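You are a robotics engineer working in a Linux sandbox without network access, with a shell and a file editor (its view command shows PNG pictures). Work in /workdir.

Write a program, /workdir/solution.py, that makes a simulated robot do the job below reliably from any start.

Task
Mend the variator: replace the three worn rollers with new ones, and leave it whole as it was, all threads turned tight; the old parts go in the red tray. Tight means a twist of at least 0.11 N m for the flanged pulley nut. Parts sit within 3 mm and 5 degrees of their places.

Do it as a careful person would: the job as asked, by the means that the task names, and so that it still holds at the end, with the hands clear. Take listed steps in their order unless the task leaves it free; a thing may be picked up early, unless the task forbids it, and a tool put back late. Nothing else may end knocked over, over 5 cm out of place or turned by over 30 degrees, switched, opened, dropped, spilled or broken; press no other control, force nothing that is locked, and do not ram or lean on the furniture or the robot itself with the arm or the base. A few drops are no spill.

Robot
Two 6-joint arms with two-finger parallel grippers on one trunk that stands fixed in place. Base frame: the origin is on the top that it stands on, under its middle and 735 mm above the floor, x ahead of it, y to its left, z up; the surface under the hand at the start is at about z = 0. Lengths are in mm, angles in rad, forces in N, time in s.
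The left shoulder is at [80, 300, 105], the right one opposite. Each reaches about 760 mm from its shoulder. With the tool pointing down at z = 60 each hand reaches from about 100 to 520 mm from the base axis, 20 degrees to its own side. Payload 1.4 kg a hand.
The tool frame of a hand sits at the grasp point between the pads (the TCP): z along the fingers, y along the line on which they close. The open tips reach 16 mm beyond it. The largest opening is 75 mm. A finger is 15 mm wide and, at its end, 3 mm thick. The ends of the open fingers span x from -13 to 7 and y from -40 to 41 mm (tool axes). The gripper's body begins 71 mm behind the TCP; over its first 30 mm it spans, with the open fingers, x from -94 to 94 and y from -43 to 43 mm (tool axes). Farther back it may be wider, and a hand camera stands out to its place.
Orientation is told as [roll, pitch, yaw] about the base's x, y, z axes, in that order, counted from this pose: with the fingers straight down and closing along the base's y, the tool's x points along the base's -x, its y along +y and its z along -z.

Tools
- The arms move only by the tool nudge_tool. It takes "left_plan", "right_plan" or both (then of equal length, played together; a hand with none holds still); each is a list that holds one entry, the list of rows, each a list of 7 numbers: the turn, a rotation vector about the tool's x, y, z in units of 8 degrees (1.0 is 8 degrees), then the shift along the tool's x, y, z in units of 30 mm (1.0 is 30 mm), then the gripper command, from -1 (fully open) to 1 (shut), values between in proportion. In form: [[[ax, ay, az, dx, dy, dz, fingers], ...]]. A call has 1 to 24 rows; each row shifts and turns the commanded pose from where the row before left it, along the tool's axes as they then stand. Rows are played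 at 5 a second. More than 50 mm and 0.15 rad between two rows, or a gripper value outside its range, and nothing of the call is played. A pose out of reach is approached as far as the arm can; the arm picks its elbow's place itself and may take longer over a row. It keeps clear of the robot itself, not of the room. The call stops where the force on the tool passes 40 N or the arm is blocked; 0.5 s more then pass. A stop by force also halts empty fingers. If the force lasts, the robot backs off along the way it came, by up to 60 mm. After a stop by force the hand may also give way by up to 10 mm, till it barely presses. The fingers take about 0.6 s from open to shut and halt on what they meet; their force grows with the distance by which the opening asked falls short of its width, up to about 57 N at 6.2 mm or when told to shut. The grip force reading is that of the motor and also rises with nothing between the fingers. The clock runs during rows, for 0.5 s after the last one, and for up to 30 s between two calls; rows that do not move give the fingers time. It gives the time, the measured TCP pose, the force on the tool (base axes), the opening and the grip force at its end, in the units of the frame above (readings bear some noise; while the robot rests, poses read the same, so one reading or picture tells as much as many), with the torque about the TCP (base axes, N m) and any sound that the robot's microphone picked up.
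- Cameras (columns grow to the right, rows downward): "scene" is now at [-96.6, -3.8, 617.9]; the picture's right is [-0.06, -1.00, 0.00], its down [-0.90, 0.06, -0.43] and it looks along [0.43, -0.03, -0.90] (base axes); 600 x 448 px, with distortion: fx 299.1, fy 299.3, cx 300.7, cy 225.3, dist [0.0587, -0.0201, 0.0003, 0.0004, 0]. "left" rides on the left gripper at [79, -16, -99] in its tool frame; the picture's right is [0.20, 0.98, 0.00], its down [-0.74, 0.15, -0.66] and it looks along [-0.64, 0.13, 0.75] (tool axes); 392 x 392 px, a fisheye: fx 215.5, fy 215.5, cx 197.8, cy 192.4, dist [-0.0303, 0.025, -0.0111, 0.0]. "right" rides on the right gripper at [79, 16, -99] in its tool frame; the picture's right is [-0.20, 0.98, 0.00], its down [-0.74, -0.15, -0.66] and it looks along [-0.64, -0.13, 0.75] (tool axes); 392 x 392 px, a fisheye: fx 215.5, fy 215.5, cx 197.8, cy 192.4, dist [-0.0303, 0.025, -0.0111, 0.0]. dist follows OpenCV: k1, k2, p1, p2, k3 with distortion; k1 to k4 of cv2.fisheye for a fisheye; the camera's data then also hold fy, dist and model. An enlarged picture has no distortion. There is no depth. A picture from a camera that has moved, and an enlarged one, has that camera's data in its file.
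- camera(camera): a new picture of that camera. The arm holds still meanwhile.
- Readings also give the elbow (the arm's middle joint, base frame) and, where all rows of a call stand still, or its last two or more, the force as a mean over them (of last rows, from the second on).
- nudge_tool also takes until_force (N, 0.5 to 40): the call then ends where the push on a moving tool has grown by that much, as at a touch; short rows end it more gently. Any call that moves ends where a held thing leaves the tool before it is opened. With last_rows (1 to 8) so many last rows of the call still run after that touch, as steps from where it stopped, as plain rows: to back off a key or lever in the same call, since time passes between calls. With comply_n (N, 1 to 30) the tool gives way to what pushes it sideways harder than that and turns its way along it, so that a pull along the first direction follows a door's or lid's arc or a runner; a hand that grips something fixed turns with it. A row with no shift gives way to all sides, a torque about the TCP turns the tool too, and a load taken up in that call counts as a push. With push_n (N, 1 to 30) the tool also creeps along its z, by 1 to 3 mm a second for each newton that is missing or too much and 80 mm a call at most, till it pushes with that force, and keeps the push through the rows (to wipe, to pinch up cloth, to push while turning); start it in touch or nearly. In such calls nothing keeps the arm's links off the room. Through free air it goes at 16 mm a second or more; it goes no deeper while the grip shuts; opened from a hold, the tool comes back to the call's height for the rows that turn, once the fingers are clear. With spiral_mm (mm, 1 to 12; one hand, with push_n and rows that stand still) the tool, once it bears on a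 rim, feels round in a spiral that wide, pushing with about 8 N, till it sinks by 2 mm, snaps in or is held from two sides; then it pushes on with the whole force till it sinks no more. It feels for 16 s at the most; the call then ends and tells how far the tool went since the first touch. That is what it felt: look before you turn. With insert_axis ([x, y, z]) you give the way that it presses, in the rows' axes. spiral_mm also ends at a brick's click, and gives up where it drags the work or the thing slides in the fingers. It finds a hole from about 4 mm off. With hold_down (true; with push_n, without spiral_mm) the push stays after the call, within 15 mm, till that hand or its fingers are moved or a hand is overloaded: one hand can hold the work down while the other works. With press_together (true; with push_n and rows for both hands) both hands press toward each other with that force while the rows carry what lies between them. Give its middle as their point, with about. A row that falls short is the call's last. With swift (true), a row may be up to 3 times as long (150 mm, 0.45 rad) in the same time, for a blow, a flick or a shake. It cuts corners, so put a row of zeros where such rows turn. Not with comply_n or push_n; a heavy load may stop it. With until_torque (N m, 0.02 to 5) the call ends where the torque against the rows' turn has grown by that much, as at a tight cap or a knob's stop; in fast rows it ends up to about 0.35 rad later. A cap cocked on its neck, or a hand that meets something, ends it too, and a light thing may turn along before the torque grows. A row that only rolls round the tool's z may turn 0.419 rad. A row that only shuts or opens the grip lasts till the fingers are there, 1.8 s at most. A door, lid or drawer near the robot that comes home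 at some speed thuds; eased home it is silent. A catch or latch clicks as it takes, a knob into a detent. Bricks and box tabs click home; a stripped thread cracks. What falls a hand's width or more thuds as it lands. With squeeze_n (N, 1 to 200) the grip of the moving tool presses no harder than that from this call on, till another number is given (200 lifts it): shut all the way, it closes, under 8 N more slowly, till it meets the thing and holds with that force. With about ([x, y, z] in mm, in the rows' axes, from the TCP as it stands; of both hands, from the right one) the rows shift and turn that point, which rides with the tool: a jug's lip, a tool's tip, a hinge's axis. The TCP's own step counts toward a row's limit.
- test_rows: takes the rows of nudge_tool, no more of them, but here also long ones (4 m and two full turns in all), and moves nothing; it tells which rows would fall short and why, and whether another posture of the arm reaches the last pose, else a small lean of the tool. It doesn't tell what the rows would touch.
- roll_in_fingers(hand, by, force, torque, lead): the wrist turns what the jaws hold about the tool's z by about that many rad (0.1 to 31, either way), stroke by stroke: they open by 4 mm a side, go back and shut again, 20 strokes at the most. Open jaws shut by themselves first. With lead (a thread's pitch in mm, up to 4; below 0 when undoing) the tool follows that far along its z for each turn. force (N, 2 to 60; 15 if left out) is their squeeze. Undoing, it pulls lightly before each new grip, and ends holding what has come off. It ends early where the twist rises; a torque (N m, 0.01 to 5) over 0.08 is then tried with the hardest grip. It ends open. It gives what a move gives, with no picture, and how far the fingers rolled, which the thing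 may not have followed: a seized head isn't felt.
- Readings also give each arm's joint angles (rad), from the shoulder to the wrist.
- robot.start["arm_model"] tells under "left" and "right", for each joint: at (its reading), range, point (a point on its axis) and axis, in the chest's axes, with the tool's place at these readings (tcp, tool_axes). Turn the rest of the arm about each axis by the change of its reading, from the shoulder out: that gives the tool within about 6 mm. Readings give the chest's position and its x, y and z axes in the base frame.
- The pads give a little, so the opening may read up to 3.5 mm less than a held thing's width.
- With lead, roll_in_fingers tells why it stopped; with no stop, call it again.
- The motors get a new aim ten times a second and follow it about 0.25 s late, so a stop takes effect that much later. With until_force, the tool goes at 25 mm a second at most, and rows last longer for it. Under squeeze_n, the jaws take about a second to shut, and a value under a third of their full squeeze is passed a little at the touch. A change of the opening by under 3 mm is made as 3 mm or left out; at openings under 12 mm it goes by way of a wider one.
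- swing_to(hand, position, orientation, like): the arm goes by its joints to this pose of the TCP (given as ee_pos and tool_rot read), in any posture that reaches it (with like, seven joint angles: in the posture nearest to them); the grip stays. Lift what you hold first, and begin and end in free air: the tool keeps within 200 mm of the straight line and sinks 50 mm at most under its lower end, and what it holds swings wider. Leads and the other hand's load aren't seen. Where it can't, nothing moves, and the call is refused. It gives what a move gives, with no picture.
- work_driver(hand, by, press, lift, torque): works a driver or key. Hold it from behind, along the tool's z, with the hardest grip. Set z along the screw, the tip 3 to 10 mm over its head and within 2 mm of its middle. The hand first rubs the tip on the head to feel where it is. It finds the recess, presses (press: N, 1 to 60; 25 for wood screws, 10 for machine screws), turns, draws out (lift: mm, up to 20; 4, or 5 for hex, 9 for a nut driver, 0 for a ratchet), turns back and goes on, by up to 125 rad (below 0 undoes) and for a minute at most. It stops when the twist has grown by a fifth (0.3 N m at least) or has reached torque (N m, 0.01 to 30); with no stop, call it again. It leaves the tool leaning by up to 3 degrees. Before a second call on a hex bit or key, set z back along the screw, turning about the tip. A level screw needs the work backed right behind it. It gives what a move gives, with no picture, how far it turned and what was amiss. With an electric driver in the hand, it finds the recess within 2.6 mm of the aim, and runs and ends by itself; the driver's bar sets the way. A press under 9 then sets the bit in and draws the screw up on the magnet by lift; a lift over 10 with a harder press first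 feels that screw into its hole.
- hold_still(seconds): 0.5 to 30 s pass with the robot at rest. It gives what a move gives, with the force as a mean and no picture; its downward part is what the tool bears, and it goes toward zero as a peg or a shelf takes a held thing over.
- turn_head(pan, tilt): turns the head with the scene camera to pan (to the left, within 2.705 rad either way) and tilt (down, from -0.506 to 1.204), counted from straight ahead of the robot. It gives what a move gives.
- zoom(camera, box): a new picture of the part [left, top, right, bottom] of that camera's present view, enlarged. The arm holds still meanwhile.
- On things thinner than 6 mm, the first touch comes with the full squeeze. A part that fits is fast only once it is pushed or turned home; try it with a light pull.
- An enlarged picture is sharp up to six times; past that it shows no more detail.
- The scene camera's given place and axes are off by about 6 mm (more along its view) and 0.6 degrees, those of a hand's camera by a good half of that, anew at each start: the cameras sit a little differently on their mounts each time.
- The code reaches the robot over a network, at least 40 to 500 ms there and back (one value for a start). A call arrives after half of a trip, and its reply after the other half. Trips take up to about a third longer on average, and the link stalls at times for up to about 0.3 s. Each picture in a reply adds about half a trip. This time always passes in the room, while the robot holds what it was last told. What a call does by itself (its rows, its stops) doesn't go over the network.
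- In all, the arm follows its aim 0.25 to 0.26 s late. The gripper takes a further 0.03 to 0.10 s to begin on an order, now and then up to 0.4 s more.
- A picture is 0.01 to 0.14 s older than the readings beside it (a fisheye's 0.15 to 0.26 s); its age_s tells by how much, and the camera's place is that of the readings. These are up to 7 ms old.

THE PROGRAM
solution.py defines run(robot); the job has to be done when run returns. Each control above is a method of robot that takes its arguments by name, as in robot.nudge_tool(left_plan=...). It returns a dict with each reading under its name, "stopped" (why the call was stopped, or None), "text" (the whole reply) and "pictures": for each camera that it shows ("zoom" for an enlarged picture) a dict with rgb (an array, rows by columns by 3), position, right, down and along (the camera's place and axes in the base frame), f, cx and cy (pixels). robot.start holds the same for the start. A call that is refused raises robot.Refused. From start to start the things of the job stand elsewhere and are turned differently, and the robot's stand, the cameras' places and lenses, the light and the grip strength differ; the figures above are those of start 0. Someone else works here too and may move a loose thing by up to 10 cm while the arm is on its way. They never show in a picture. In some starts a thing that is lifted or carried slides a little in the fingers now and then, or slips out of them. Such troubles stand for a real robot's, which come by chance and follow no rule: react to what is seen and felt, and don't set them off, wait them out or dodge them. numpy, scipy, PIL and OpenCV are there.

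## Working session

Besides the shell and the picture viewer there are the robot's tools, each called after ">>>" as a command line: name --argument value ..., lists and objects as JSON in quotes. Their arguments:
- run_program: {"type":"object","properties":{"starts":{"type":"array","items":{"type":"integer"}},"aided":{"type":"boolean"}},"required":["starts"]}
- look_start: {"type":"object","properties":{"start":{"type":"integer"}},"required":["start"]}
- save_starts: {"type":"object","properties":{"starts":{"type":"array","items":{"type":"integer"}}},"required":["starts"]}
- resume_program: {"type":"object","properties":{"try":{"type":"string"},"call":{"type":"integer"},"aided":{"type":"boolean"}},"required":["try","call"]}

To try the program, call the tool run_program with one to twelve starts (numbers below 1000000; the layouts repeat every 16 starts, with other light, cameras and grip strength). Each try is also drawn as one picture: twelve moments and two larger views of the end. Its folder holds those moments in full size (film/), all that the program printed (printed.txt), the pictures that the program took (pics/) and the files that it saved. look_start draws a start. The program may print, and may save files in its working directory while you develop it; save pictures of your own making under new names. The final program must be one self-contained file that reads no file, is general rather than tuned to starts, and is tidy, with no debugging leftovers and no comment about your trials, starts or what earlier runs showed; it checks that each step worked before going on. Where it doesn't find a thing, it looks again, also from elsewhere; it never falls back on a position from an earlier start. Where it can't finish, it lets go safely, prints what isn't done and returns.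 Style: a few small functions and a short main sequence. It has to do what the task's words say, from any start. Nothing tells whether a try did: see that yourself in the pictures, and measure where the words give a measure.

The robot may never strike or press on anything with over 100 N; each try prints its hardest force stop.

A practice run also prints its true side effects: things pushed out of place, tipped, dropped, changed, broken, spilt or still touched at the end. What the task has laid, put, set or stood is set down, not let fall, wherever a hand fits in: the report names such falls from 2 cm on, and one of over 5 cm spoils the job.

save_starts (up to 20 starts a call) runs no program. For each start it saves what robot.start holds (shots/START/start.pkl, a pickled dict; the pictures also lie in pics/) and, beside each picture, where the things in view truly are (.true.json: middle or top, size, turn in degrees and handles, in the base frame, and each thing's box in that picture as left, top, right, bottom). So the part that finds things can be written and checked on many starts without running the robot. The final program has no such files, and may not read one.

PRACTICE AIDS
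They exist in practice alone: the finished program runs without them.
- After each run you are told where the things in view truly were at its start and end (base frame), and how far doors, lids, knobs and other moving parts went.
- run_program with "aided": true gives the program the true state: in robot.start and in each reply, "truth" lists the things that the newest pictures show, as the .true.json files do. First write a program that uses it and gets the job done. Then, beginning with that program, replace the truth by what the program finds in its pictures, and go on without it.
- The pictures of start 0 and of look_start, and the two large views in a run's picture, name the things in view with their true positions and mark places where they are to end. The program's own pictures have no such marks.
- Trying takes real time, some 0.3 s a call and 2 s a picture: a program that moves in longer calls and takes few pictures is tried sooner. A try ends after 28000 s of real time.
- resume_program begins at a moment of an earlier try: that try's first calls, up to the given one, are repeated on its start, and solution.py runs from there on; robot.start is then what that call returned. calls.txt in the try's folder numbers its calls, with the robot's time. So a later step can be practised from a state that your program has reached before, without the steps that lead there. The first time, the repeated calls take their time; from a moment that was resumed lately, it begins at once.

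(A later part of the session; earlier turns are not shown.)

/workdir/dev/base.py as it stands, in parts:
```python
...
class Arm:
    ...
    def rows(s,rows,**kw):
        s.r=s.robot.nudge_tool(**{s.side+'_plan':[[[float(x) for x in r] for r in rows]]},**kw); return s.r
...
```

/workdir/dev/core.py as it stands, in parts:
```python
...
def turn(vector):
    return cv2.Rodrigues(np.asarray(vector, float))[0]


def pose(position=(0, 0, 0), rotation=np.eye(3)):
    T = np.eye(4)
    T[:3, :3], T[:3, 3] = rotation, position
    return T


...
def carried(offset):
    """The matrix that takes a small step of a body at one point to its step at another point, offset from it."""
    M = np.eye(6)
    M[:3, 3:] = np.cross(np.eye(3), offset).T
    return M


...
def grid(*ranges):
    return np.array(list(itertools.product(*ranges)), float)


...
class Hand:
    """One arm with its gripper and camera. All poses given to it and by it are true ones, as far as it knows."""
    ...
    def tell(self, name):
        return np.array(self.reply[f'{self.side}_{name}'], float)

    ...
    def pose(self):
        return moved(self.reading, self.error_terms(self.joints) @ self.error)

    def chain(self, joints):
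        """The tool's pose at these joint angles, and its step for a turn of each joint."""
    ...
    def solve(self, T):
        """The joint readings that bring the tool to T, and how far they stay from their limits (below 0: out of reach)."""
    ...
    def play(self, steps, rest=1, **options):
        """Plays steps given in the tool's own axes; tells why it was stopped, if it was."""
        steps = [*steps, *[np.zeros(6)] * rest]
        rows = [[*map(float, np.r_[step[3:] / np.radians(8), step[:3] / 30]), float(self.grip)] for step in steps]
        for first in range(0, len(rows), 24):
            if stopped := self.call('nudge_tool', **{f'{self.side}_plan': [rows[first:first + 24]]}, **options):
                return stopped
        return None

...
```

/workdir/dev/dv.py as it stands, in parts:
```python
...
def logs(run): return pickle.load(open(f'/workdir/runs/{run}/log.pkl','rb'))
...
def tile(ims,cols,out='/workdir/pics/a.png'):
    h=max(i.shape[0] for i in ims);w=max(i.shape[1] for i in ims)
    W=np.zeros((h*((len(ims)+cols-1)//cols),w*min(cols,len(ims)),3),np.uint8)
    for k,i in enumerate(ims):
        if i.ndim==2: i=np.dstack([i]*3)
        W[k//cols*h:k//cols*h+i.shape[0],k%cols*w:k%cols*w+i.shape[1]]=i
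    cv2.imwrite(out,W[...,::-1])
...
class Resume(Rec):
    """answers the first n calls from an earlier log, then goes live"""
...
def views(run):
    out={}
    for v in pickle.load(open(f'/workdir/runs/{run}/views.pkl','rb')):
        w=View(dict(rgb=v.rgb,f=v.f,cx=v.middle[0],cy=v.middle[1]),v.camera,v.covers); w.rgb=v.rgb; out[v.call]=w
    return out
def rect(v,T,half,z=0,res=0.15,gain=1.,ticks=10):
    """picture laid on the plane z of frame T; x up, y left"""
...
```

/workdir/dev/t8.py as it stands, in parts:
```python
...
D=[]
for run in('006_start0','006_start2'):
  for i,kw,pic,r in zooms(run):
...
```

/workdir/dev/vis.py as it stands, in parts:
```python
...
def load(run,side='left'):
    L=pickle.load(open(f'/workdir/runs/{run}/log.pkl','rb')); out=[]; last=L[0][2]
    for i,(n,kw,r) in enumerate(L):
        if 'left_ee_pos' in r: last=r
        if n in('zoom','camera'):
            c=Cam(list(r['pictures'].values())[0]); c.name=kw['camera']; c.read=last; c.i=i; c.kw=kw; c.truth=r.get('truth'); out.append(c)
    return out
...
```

View /workdir/pics/a.png

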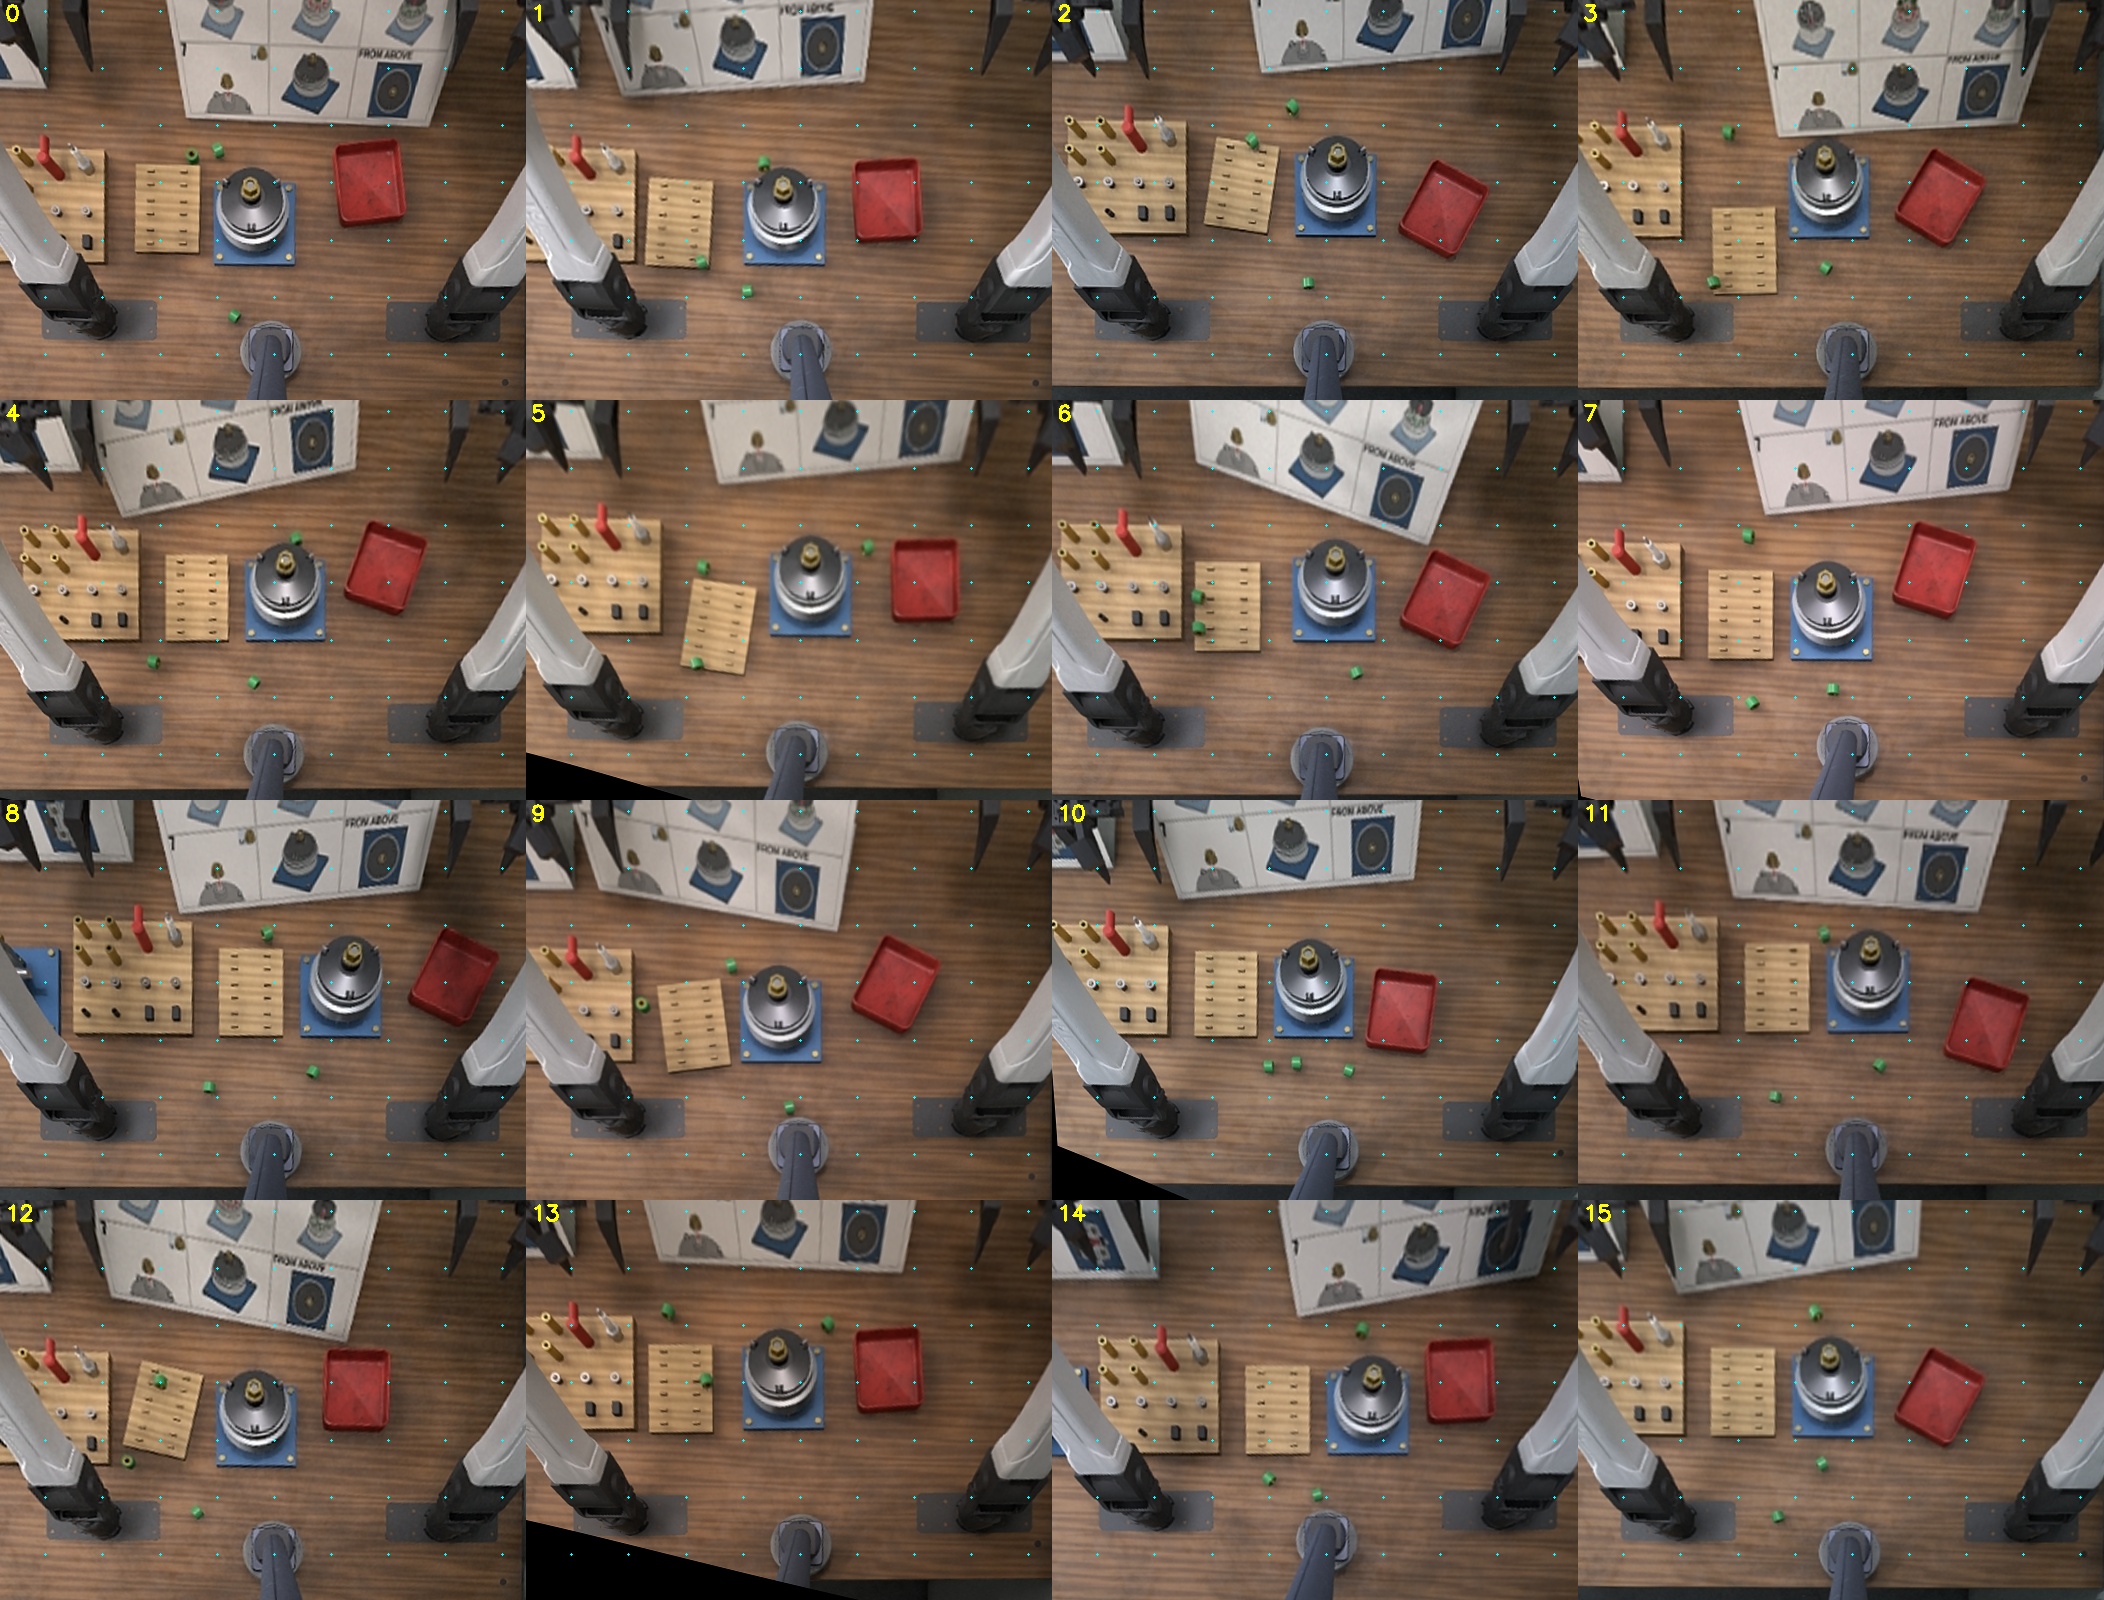

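```bash
cd /workdir
cat > dev/t12.py <<'EOF'
from dv import *
vs=views('009_start0'); V=pickle.load(open('/tmp/V.pkl','rb'))
up=lambda k,g=1.8: np.clip(cv2.resize(vs[k].rgb,None,fx=1.7,fy=1.7,interpolation=cv2.INTER_CUBIC)*g,0,255).astype(np.uint8)
tile([rect(vs[145],V,52,79.4,0.156,2),up(179),up(163,1.4),up(124,1.3),up(141,1.3),up(156,1.5)],3)
EOF
cd dev; python3 t12.py
```

```text
(no output)
```

View /workdir/pics/a.png

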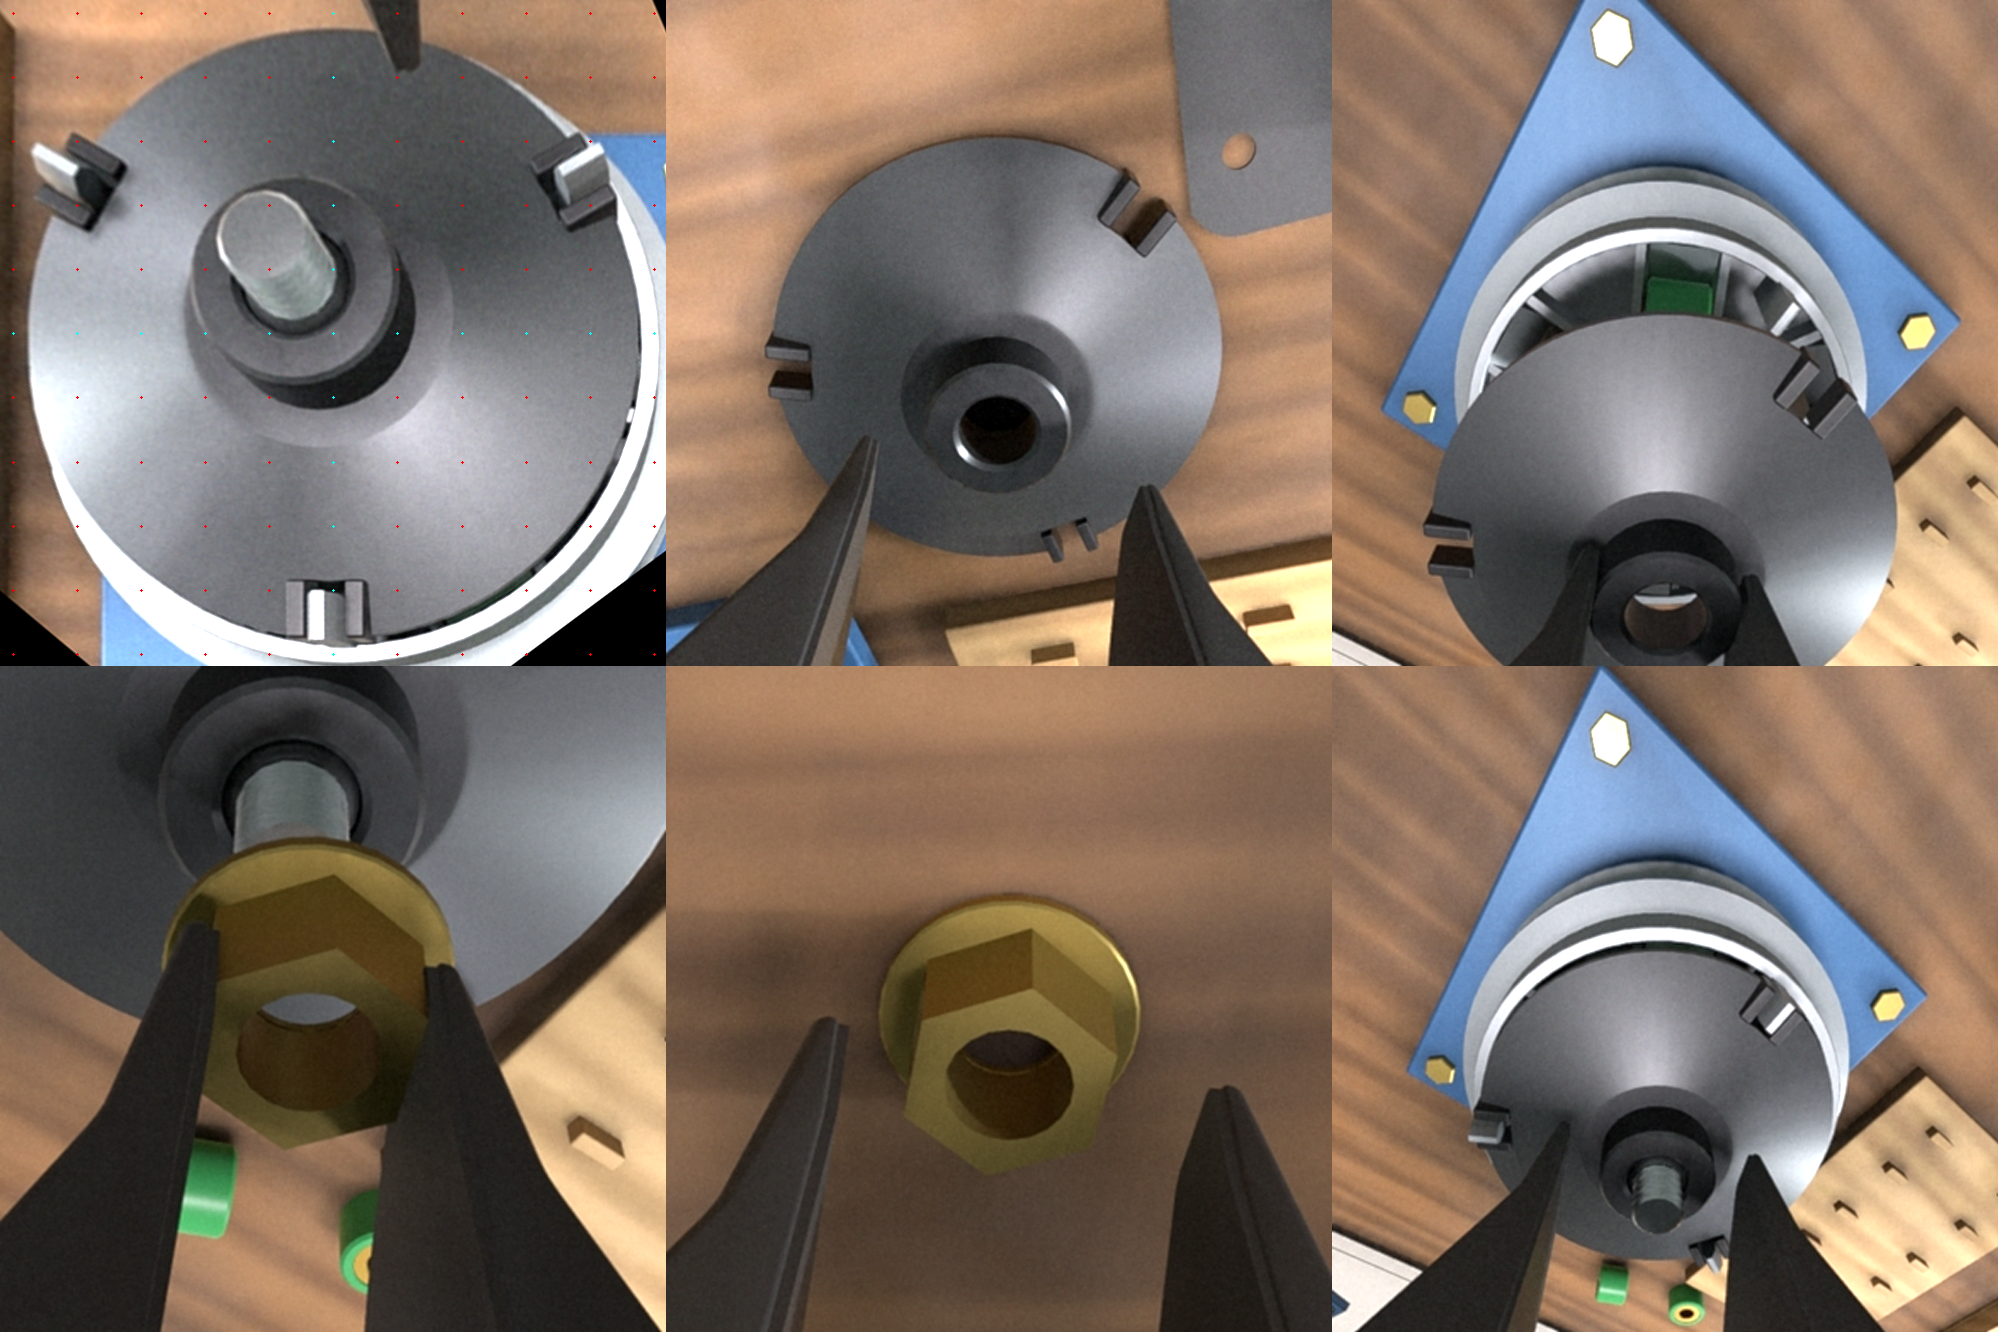

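```bash
cd /workdir
cat > dev/t13.py <<'EOF'
from dv import *
import matplotlib; matplotlib.use('Agg'); import matplotlib.pyplot as plt
fig,ax=plt.subplots(6,2,figsize=(18,13))
for col,run in enumerate(('009_start0','006_start2')):
    L=logs(run); R=Resume(None,run,10**9)
    side='left' if sum('left_plan' in k for n,k,r in L)>sum('right_plan' in k for n,k,r in L) else 'right'
    h=Hand(R,side); C=h.reading; rows=[]; prev=h.joints
    for n,k,r in L:
        if n=='nudge_tool' and side+'_plan' in k:
            for row in k[side+'_plan'][0]: C=C@pose(np.array(row[3:6])*30,turn(np.array(row[:3])*np.radians(8)))
            h.reply=r; c=h.solve(C)[0]; q=h.joints
            T,J=h.chain(q); lever=(carried(T[:3,:3]@[-44,0,-90])@J)[2]
            rows.append(np.r_[np.degrees(c-q),np.degrees(q-prev),lever]); prev=q
    A=np.array(rows)
    for j in range(6):
        s=np.where(np.abs(A[:,6+j])<0.03,0,np.sign(A[:,6+j]))
        ax[j,col].scatter(np.arange(len(A)),A[:,j],c=s,cmap='coolwarm',s=14,vmin=-1,vmax=1); ax[j,col].plot(A[:,j],lw=.3); ax[j,col].grid()
plt.tight_layout(); plt.savefig('/workdir/pics/a.png',dpi=85)
EOF
cd dev; python3 t13.py
```

```text
Traceback (most recent call last):
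  File "/workdir/dev/t13.py", line 2, in <module>
    import matplotlib; matplotlib.use('Agg'); import matplotlib.pyplot as plt
    ^^^^^^^^^^^^^^^^^
ModuleNotFoundError: No module named 'matplotlib'
```

View /workdir/pics/a.png

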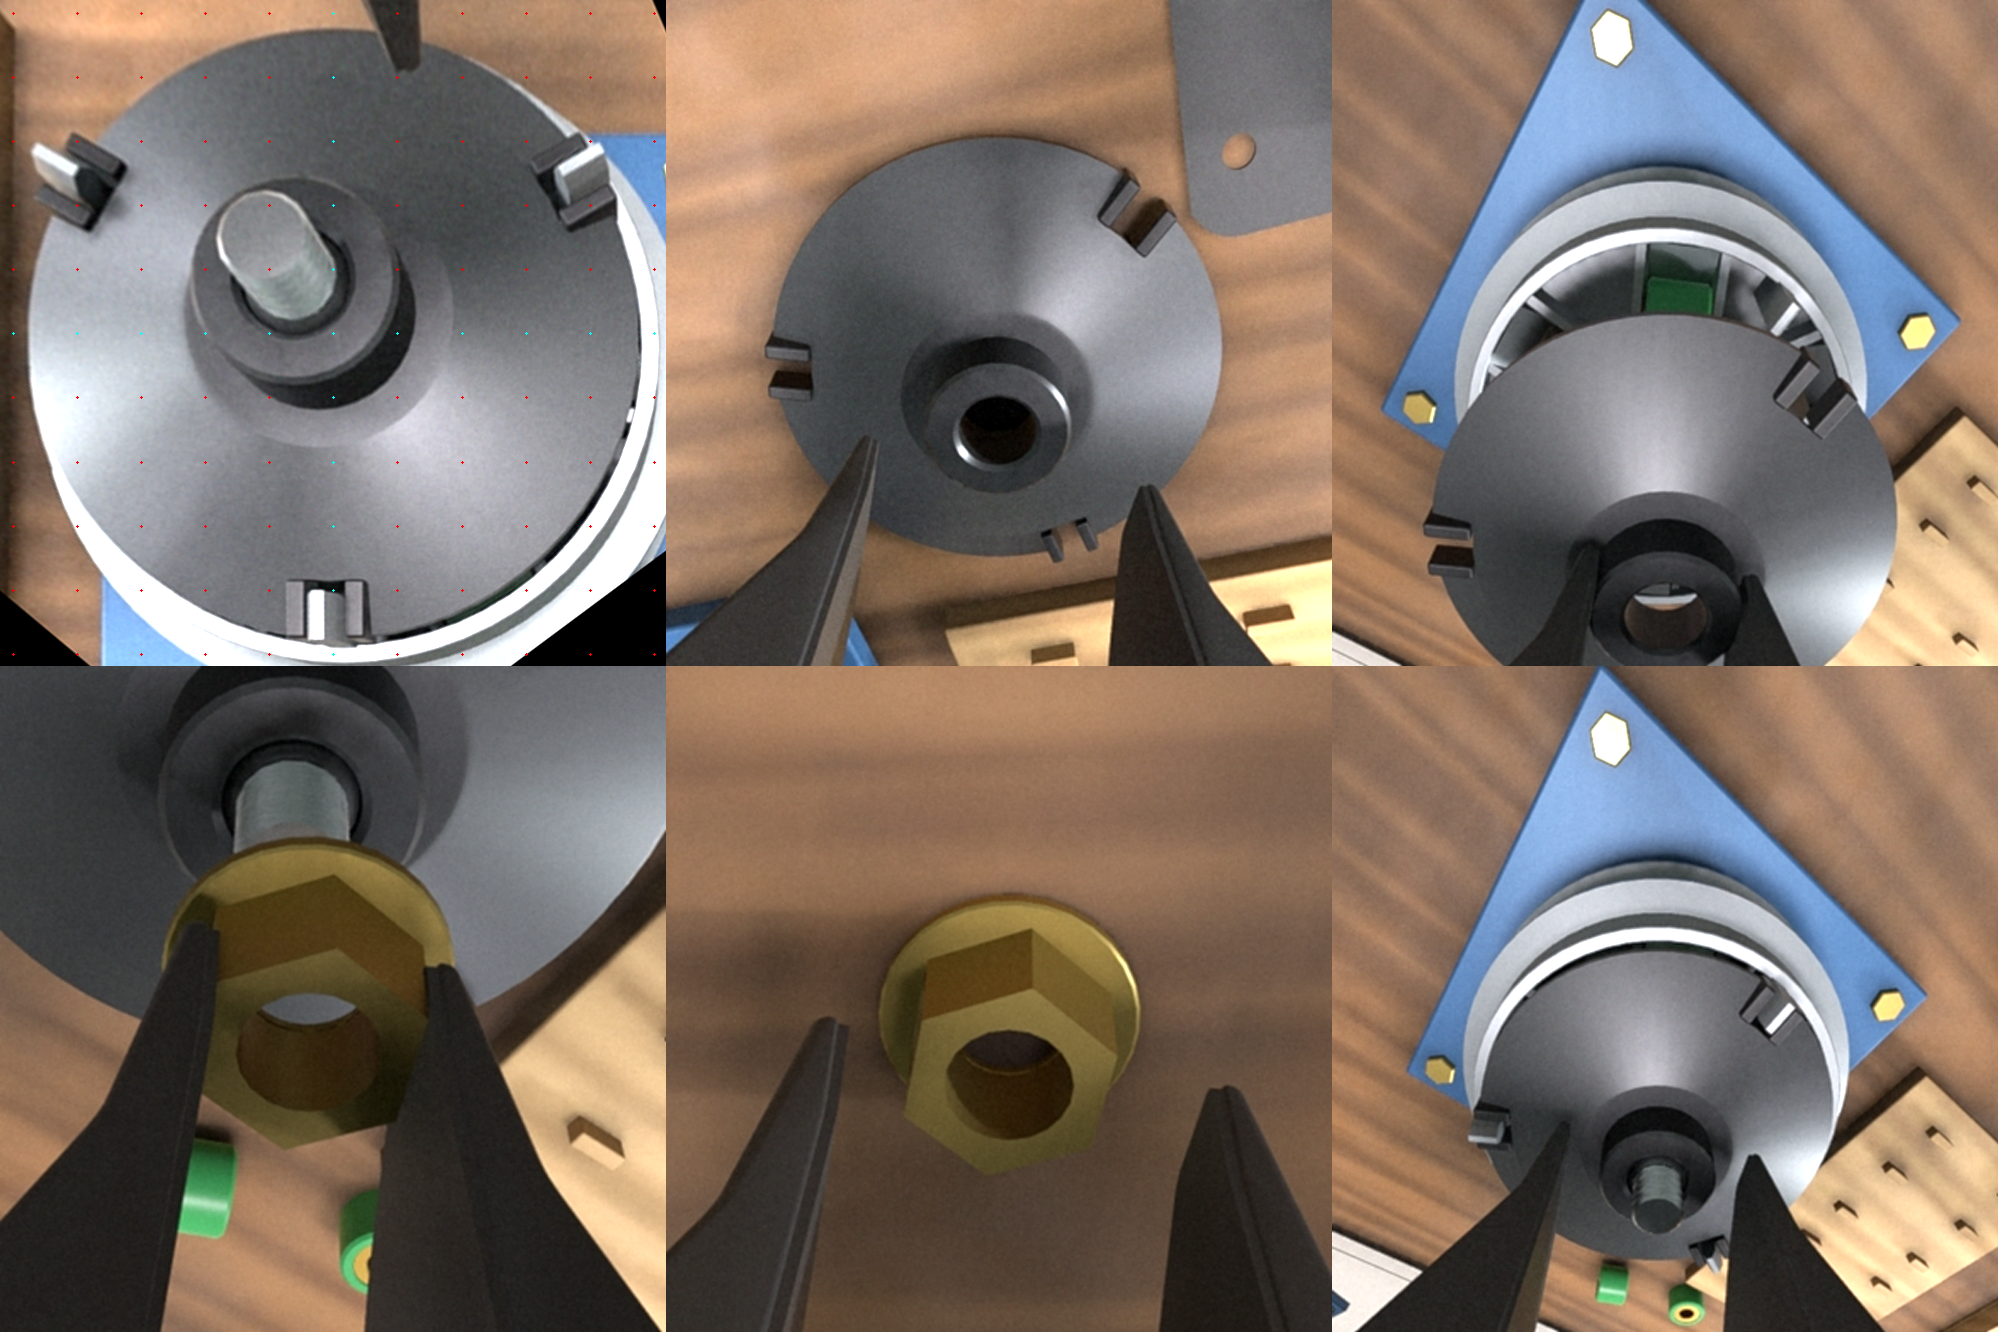

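```bash
cd /workdir; cat > dev/t13.py <<'EOF'
from dv import *
import sys
for run in sys.argv[1:]:
  L=logs(run); R=Resume(None,run,10**9)
  for side in ('left','right'):
    if sum(side+'_plan' in k for n,k,r in L)<20: continue
    h=Hand(R,side); C=h.reading; rows=[]; prev=h.joints; pc=prev
    for n,k,r in L:
        if n=='nudge_tool' and side+'_plan' in k:
            for row in k[side+'_plan'][0]: C=C@pose(np.array(row[3:6])*30,turn(np.array(row[:3])*np.radians(8)))
            h.reply=r; c=h.solve(C)[0]; q=h.joints
            T,J=h.chain(q); lever=(carried(T[:3,:3]@[-44,0,-90])@J)[2]
            rows.append(np.r_[np.degrees(c-q),np.degrees(q-prev),lever,np.degrees(c-pc),h.opening if h.tell('grip_force')<5 else 0]); prev=q; pc=c
    A=np.array(rows); print(run,side,len(A))
    for j in range(6):
        small=(np.abs(A[:,6+j])>0.05)&(np.abs(A[:,18:24]).max(1)<8)&(A[:,24]>0)
        X=np.c_[np.ones(len(A)),np.sign(A[:,6+j]),(A[:,12+j]-A[:,12+j].mean())/100]
        b=np.linalg.lstsq(X[small],A[small,j],rcond=None)[0]; res=(A[:,j]-X@b)
        big=np.abs(A[:,6+j])>3
        print(j,small.sum(),'offset,dead,lever',b,'rms',res[small].std().round(2),'big: signed res',(res*np.sign(A[:,6+j]))[big].mean().round(2) if big.any() else '',res[big].std().round(2) if big.any() else '')
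EOF
cd dev; python3 t13.py 009_start0 008_start0 006_start2 007_start0
```

```text
009_start0 left 160
0 35 offset,dead,lever [-0.32  0.02  0.  ] rms 0.26 big: signed res 0.14 0.27
1 26 offset,dead,lever [-0.2   0.46 -0.52] rms 0.17 big: signed res -0.22 0.65
2 31 offset,dead,lever [-0.04  0.24  0.11] rms 0.23 big: signed res 0.04 0.32
3 36 offset,dead,lever [0.1  0.12 2.92] rms 0.23 big: signed res 0.07 0.31
4 27 offset,dead,lever [  0.04   0.13 -52.48] rms 0.17 big: signed res  
5 44 offset,dead,lever [ -0.19   0.13 739.19] rms 0.19 big: signed res 0.14 0.22
008_start0 left 148
0 50 offset,dead,lever [0.22 0.04 0.  ] rms 0.19 big: signed res 0.05 0.2
1 38 offset,dead,lever [-0.25  0.3  -0.82] rms 0.32 big: signed res -0.32 0.46
2 34 offset,dead,lever [ 0.35  0.31 -4.62] rms 0.34 big: signed res -0.2 0.47
3 55 offset,dead,lever [-0.47  0.09 -4.55] rms 0.32 big: signed res 0.54 0.54
4 28 offset,dead,lever [  0.1    0.09 -12.03] rms 0.16 big: signed res  
5 54 offset,dead,lever [  -0.06    0.23 -591.58] rms 0.25 big: signed res 0.13 0.25
006_start2 left 35
0 6 offset,dead,lever [ 29.02 -16.12   0.  ] rms 31.49 big: signed res -1.82 22.82
1 6 offset,dead,lever [  45.01  -51.86 -103.2 ] rms 10.32 big: signed res 16.47 79.83
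2 6 offset,dead,lever [-40.1   26.62 203.02] rms 1.18 big: signed res -5.95 37.05
3 5 offset,dead,lever [  20.57    7.06 -115.94] rms 2.18 big: signed res -1.55 14.6
4 6 offset,dead,lever [  6.38  -1.09 -21.09] rms 7.96 big: signed res -9.99 19.11
5 6 offset,dead,lever [   -12.69     70.81 -68897.48] rms 47.81 big: signed res -81.51 145.43
006_start2 right 31
0 1 offset,dead,lever [-0.86 -0.86  0.  ] rms 0.0 big: signed res -13.53 29.89
1 2 offset,dead,lever [19.28 14.69 -5.08] rms 0.0 big: signed res -22.42 29.21
2 2 offset,dead,lever [-24.45  24.88  -3.36] rms 0.0 big: signed res -29.73 38.42
3 1 offset,dead,lever [17.26 17.26  2.35] rms 0.0 big: signed res -19.19 22.48
4 1 offset,dead,lever [5.51 5.51 0.43] rms 0.0 big: signed res -6.97 12.95
5 2 offset,dead,lever [ 17.7  -17.17  -0.  ] rms 0.0 big: signed res 17.22 66.28
```

```bash
cd /workdir; cat > dev/t14.py <<'EOF'
from dv import *
run='009_start0'; side='left'
L=logs(run); R=Resume(None,run,10**9)
h=Hand(R,side); C=h.reading; prev=h.joints; pc=prev
for i,(n,k,r) in enumerate(L):
    if n=='nudge_tool' and side+'_plan' in k:
        for row in k[side+'_plan'][0]: C=C@pose(np.array(row[3:6])*30,turn(np.array(row[:3])*np.radians(8)))
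        h.reply=r; c=h.solve(C)[0]; q=h.joints
        if 125<=i<=156: print(i,len(k['left_plan'][0]),'dc',np.degrees(c-pc),'dq',np.degrees(q-prev),'e',np.degrees(c-q))
        prev=q; pc=c
EOF
cd dev; python3 t14.py
```

```text
125 17 dc [-37.69  15.44   4.73 -19.48  -1.43 -76.35] dq [-37.87  13.98   4.35 -19.02  -1.72 -76.09] e [-0.7   0.73  0.   -0.08 -0.25 -0.33]
126 2 dc [ 0.23  2.08  2.39 -3.62  0.67 -0.22] dq [ 0.06  2.29  2.64 -3.9   0.17 -0.29] e [-0.52  0.52 -0.24  0.19  0.25 -0.26]
127 2 dc [ 0.15 -0.1  -0.22  0.25  0.36  0.02] dq [-0.06  0.    0.    0.    0.    0.  ] e [-0.31  0.43 -0.46  0.44  0.61 -0.24]
128 2 dc [ 0.18 -0.11 -0.2   0.2   0.37  0.04] dq [ 0.29  0.   -0.11  0.11  0.8   0.29] e [-0.43  0.31 -0.55  0.53  0.17 -0.48]
129 2 dc [-0.02 -0.16 -0.16  0.18 -0.28 -0.25] dq [ 0.    0.    0.    0.   -0.06 -0.11] e [-0.45  0.15 -0.72  0.71 -0.05 -0.62]
130 2 dc [-0.04 -0.15 -0.16  0.16 -0.19 -0.08] dq [0.11 0.   0.   0.23 0.   0.  ] e [-0.6  -0.   -0.87  0.64 -0.24 -0.7 ]
131 2 dc [-0.1  -0.13 -0.11 -0.   -0.18 -0.14] dq [-0.11  0.   -0.11  0.   -0.23 -0.4 ] e [-0.58 -0.14 -0.87  0.64 -0.19 -0.43]
132 2 dc [ 0.    0.16  0.36 -0.52  0.    0.  ] dq [-0.11  0.    0.11 -0.11  0.    0.  ] e [-0.47  0.02 -0.62  0.24 -0.19 -0.43]
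133 2 dc [ 0.    0.16  0.36 -0.52  0.    0.  ] dq [ 0.   0.   0.  -0.4  0.   0. ] e [-0.46  0.18 -0.26  0.13 -0.19 -0.43]
134 2 dc [ 0.    0.16  0.36 -0.52  0.    0.  ] dq [ 0.    0.    0.11 -0.63  0.    0.  ] e [-0.46  0.34 -0.02  0.24 -0.19 -0.43]
135 2 dc [ 0.    0.16  0.36 -0.52  0.    0.  ] dq [ 0.    0.    0.57 -0.46  0.    0.  ] e [-0.46  0.5  -0.23  0.18 -0.19 -0.43]
136 2 dc [ 0.    0.17  0.35 -0.52  0.    0.  ] dq [ 0.    0.    0.34 -0.52  0.    0.  ] e [-0.46  0.67 -0.23  0.18 -0.19 -0.42]
137 2 dc [ 0.    0.17  0.35 -0.51  0.    0.  ] dq [ 0.    0.11  0.46 -0.63  0.    0.  ] e [-0.46  0.72 -0.34  0.3  -0.19 -0.42]
138 2 dc [ 0.    0.17  0.34 -0.51  0.    0.  ] dq [ 0.    0.11  0.   -0.29  0.   -0.11] e [-0.45  0.78  0.    0.07 -0.19 -0.31]
139 1 dc [0. 0. 0. 0. 0. 0.] dq [ 0.11  0.17  0.    0.11  0.   -0.06] e [-0.57  0.61  0.   -0.04 -0.19 -0.25]
140 3 dc [-0.02 -1.8  -4.45  6.24 -0.   -0.02] dq [-0.11 -0.46 -3.61  5.61  0.    0.  ] e [-0.48 -0.73 -0.84  0.58 -0.19 -0.27]
142 1 dc [0. 0. 0. 0. 0. 0.] dq [-0.11  0.    0.    0.06  0.    0.  ] e [-0.36 -0.73 -0.84  0.52 -0.19 -0.27]
143 17 dc [ 37.57 -16.22  -4.27  19.4    0.95  77.35] dq [ 37.7  -16.5   -5.1   19.82   0.69  77.06] e [-0.5  -0.45 -0.01  0.1   0.07  0.01]
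146 3 dc [-0.07  0.18  7.37 -6.96 -0.41  0.18] dq [ 0.    0.    7.33 -6.99 -0.06  0.11] e [-0.57 -0.27  0.02  0.13 -0.29  0.08]
147 2 dc [-0.05  0.14  0.    0.04 -0.29  0.12] dq [-0.06  0.    0.    0.   -0.11  0.17] e [-0.56 -0.12  0.03  0.17 -0.46  0.03]
148 2 dc [-0.02  0.15 -0.02  0.05 -0.21 -0.13] dq [ 0.06  0.    0.11  0.   -0.11  0.11] e [-0.64  0.02 -0.11  0.22 -0.55 -0.22]
150 3 dc [-0.03  0.27  3.14 -3.1  -0.21 -0.11] dq [-0.06  0.    2.86 -2.81 -0.4   0.  ] e [-0.61  0.3   0.16 -0.08 -0.36 -0.33]
151 2 dc [-0.01  0.22  0.05 -0.2   0.22 -0.09] dq [-0.11  0.06  0.11 -0.29  0.   -0.11] e [-0.51  0.46  0.1   0.01 -0.14 -0.3 ]
152 2 dc [ 0.07  0.06  0.07 -0.06  0.22 -0.01] dq [ 0.29  0.23  0.17 -0.11  0.23 -0.06] e [-0.73  0.3   0.    0.06 -0.15 -0.25]
153 2 dc [-0.16  0.06 -0.21  0.12  0.03  0.  ] dq [-0.29  0.17  0.   -0.23  0.   -0.11] e [-0.6   0.18 -0.2   0.41 -0.12 -0.14]
154 2 dc [ 0.02 -0.09 -0.22  0.27  0.02  0.05] dq [0.11 0.   0.   0.   0.   0.  ] e [-0.69  0.09 -0.42  0.68 -0.1  -0.09]
155 2 dc [-0.04 -0.16 -0.14  0.17  0.    0.08] dq [-0.11  0.    0.    0.11  0.    0.  ] e [-0.62 -0.07 -0.56  0.74 -0.1  -0.01]
```

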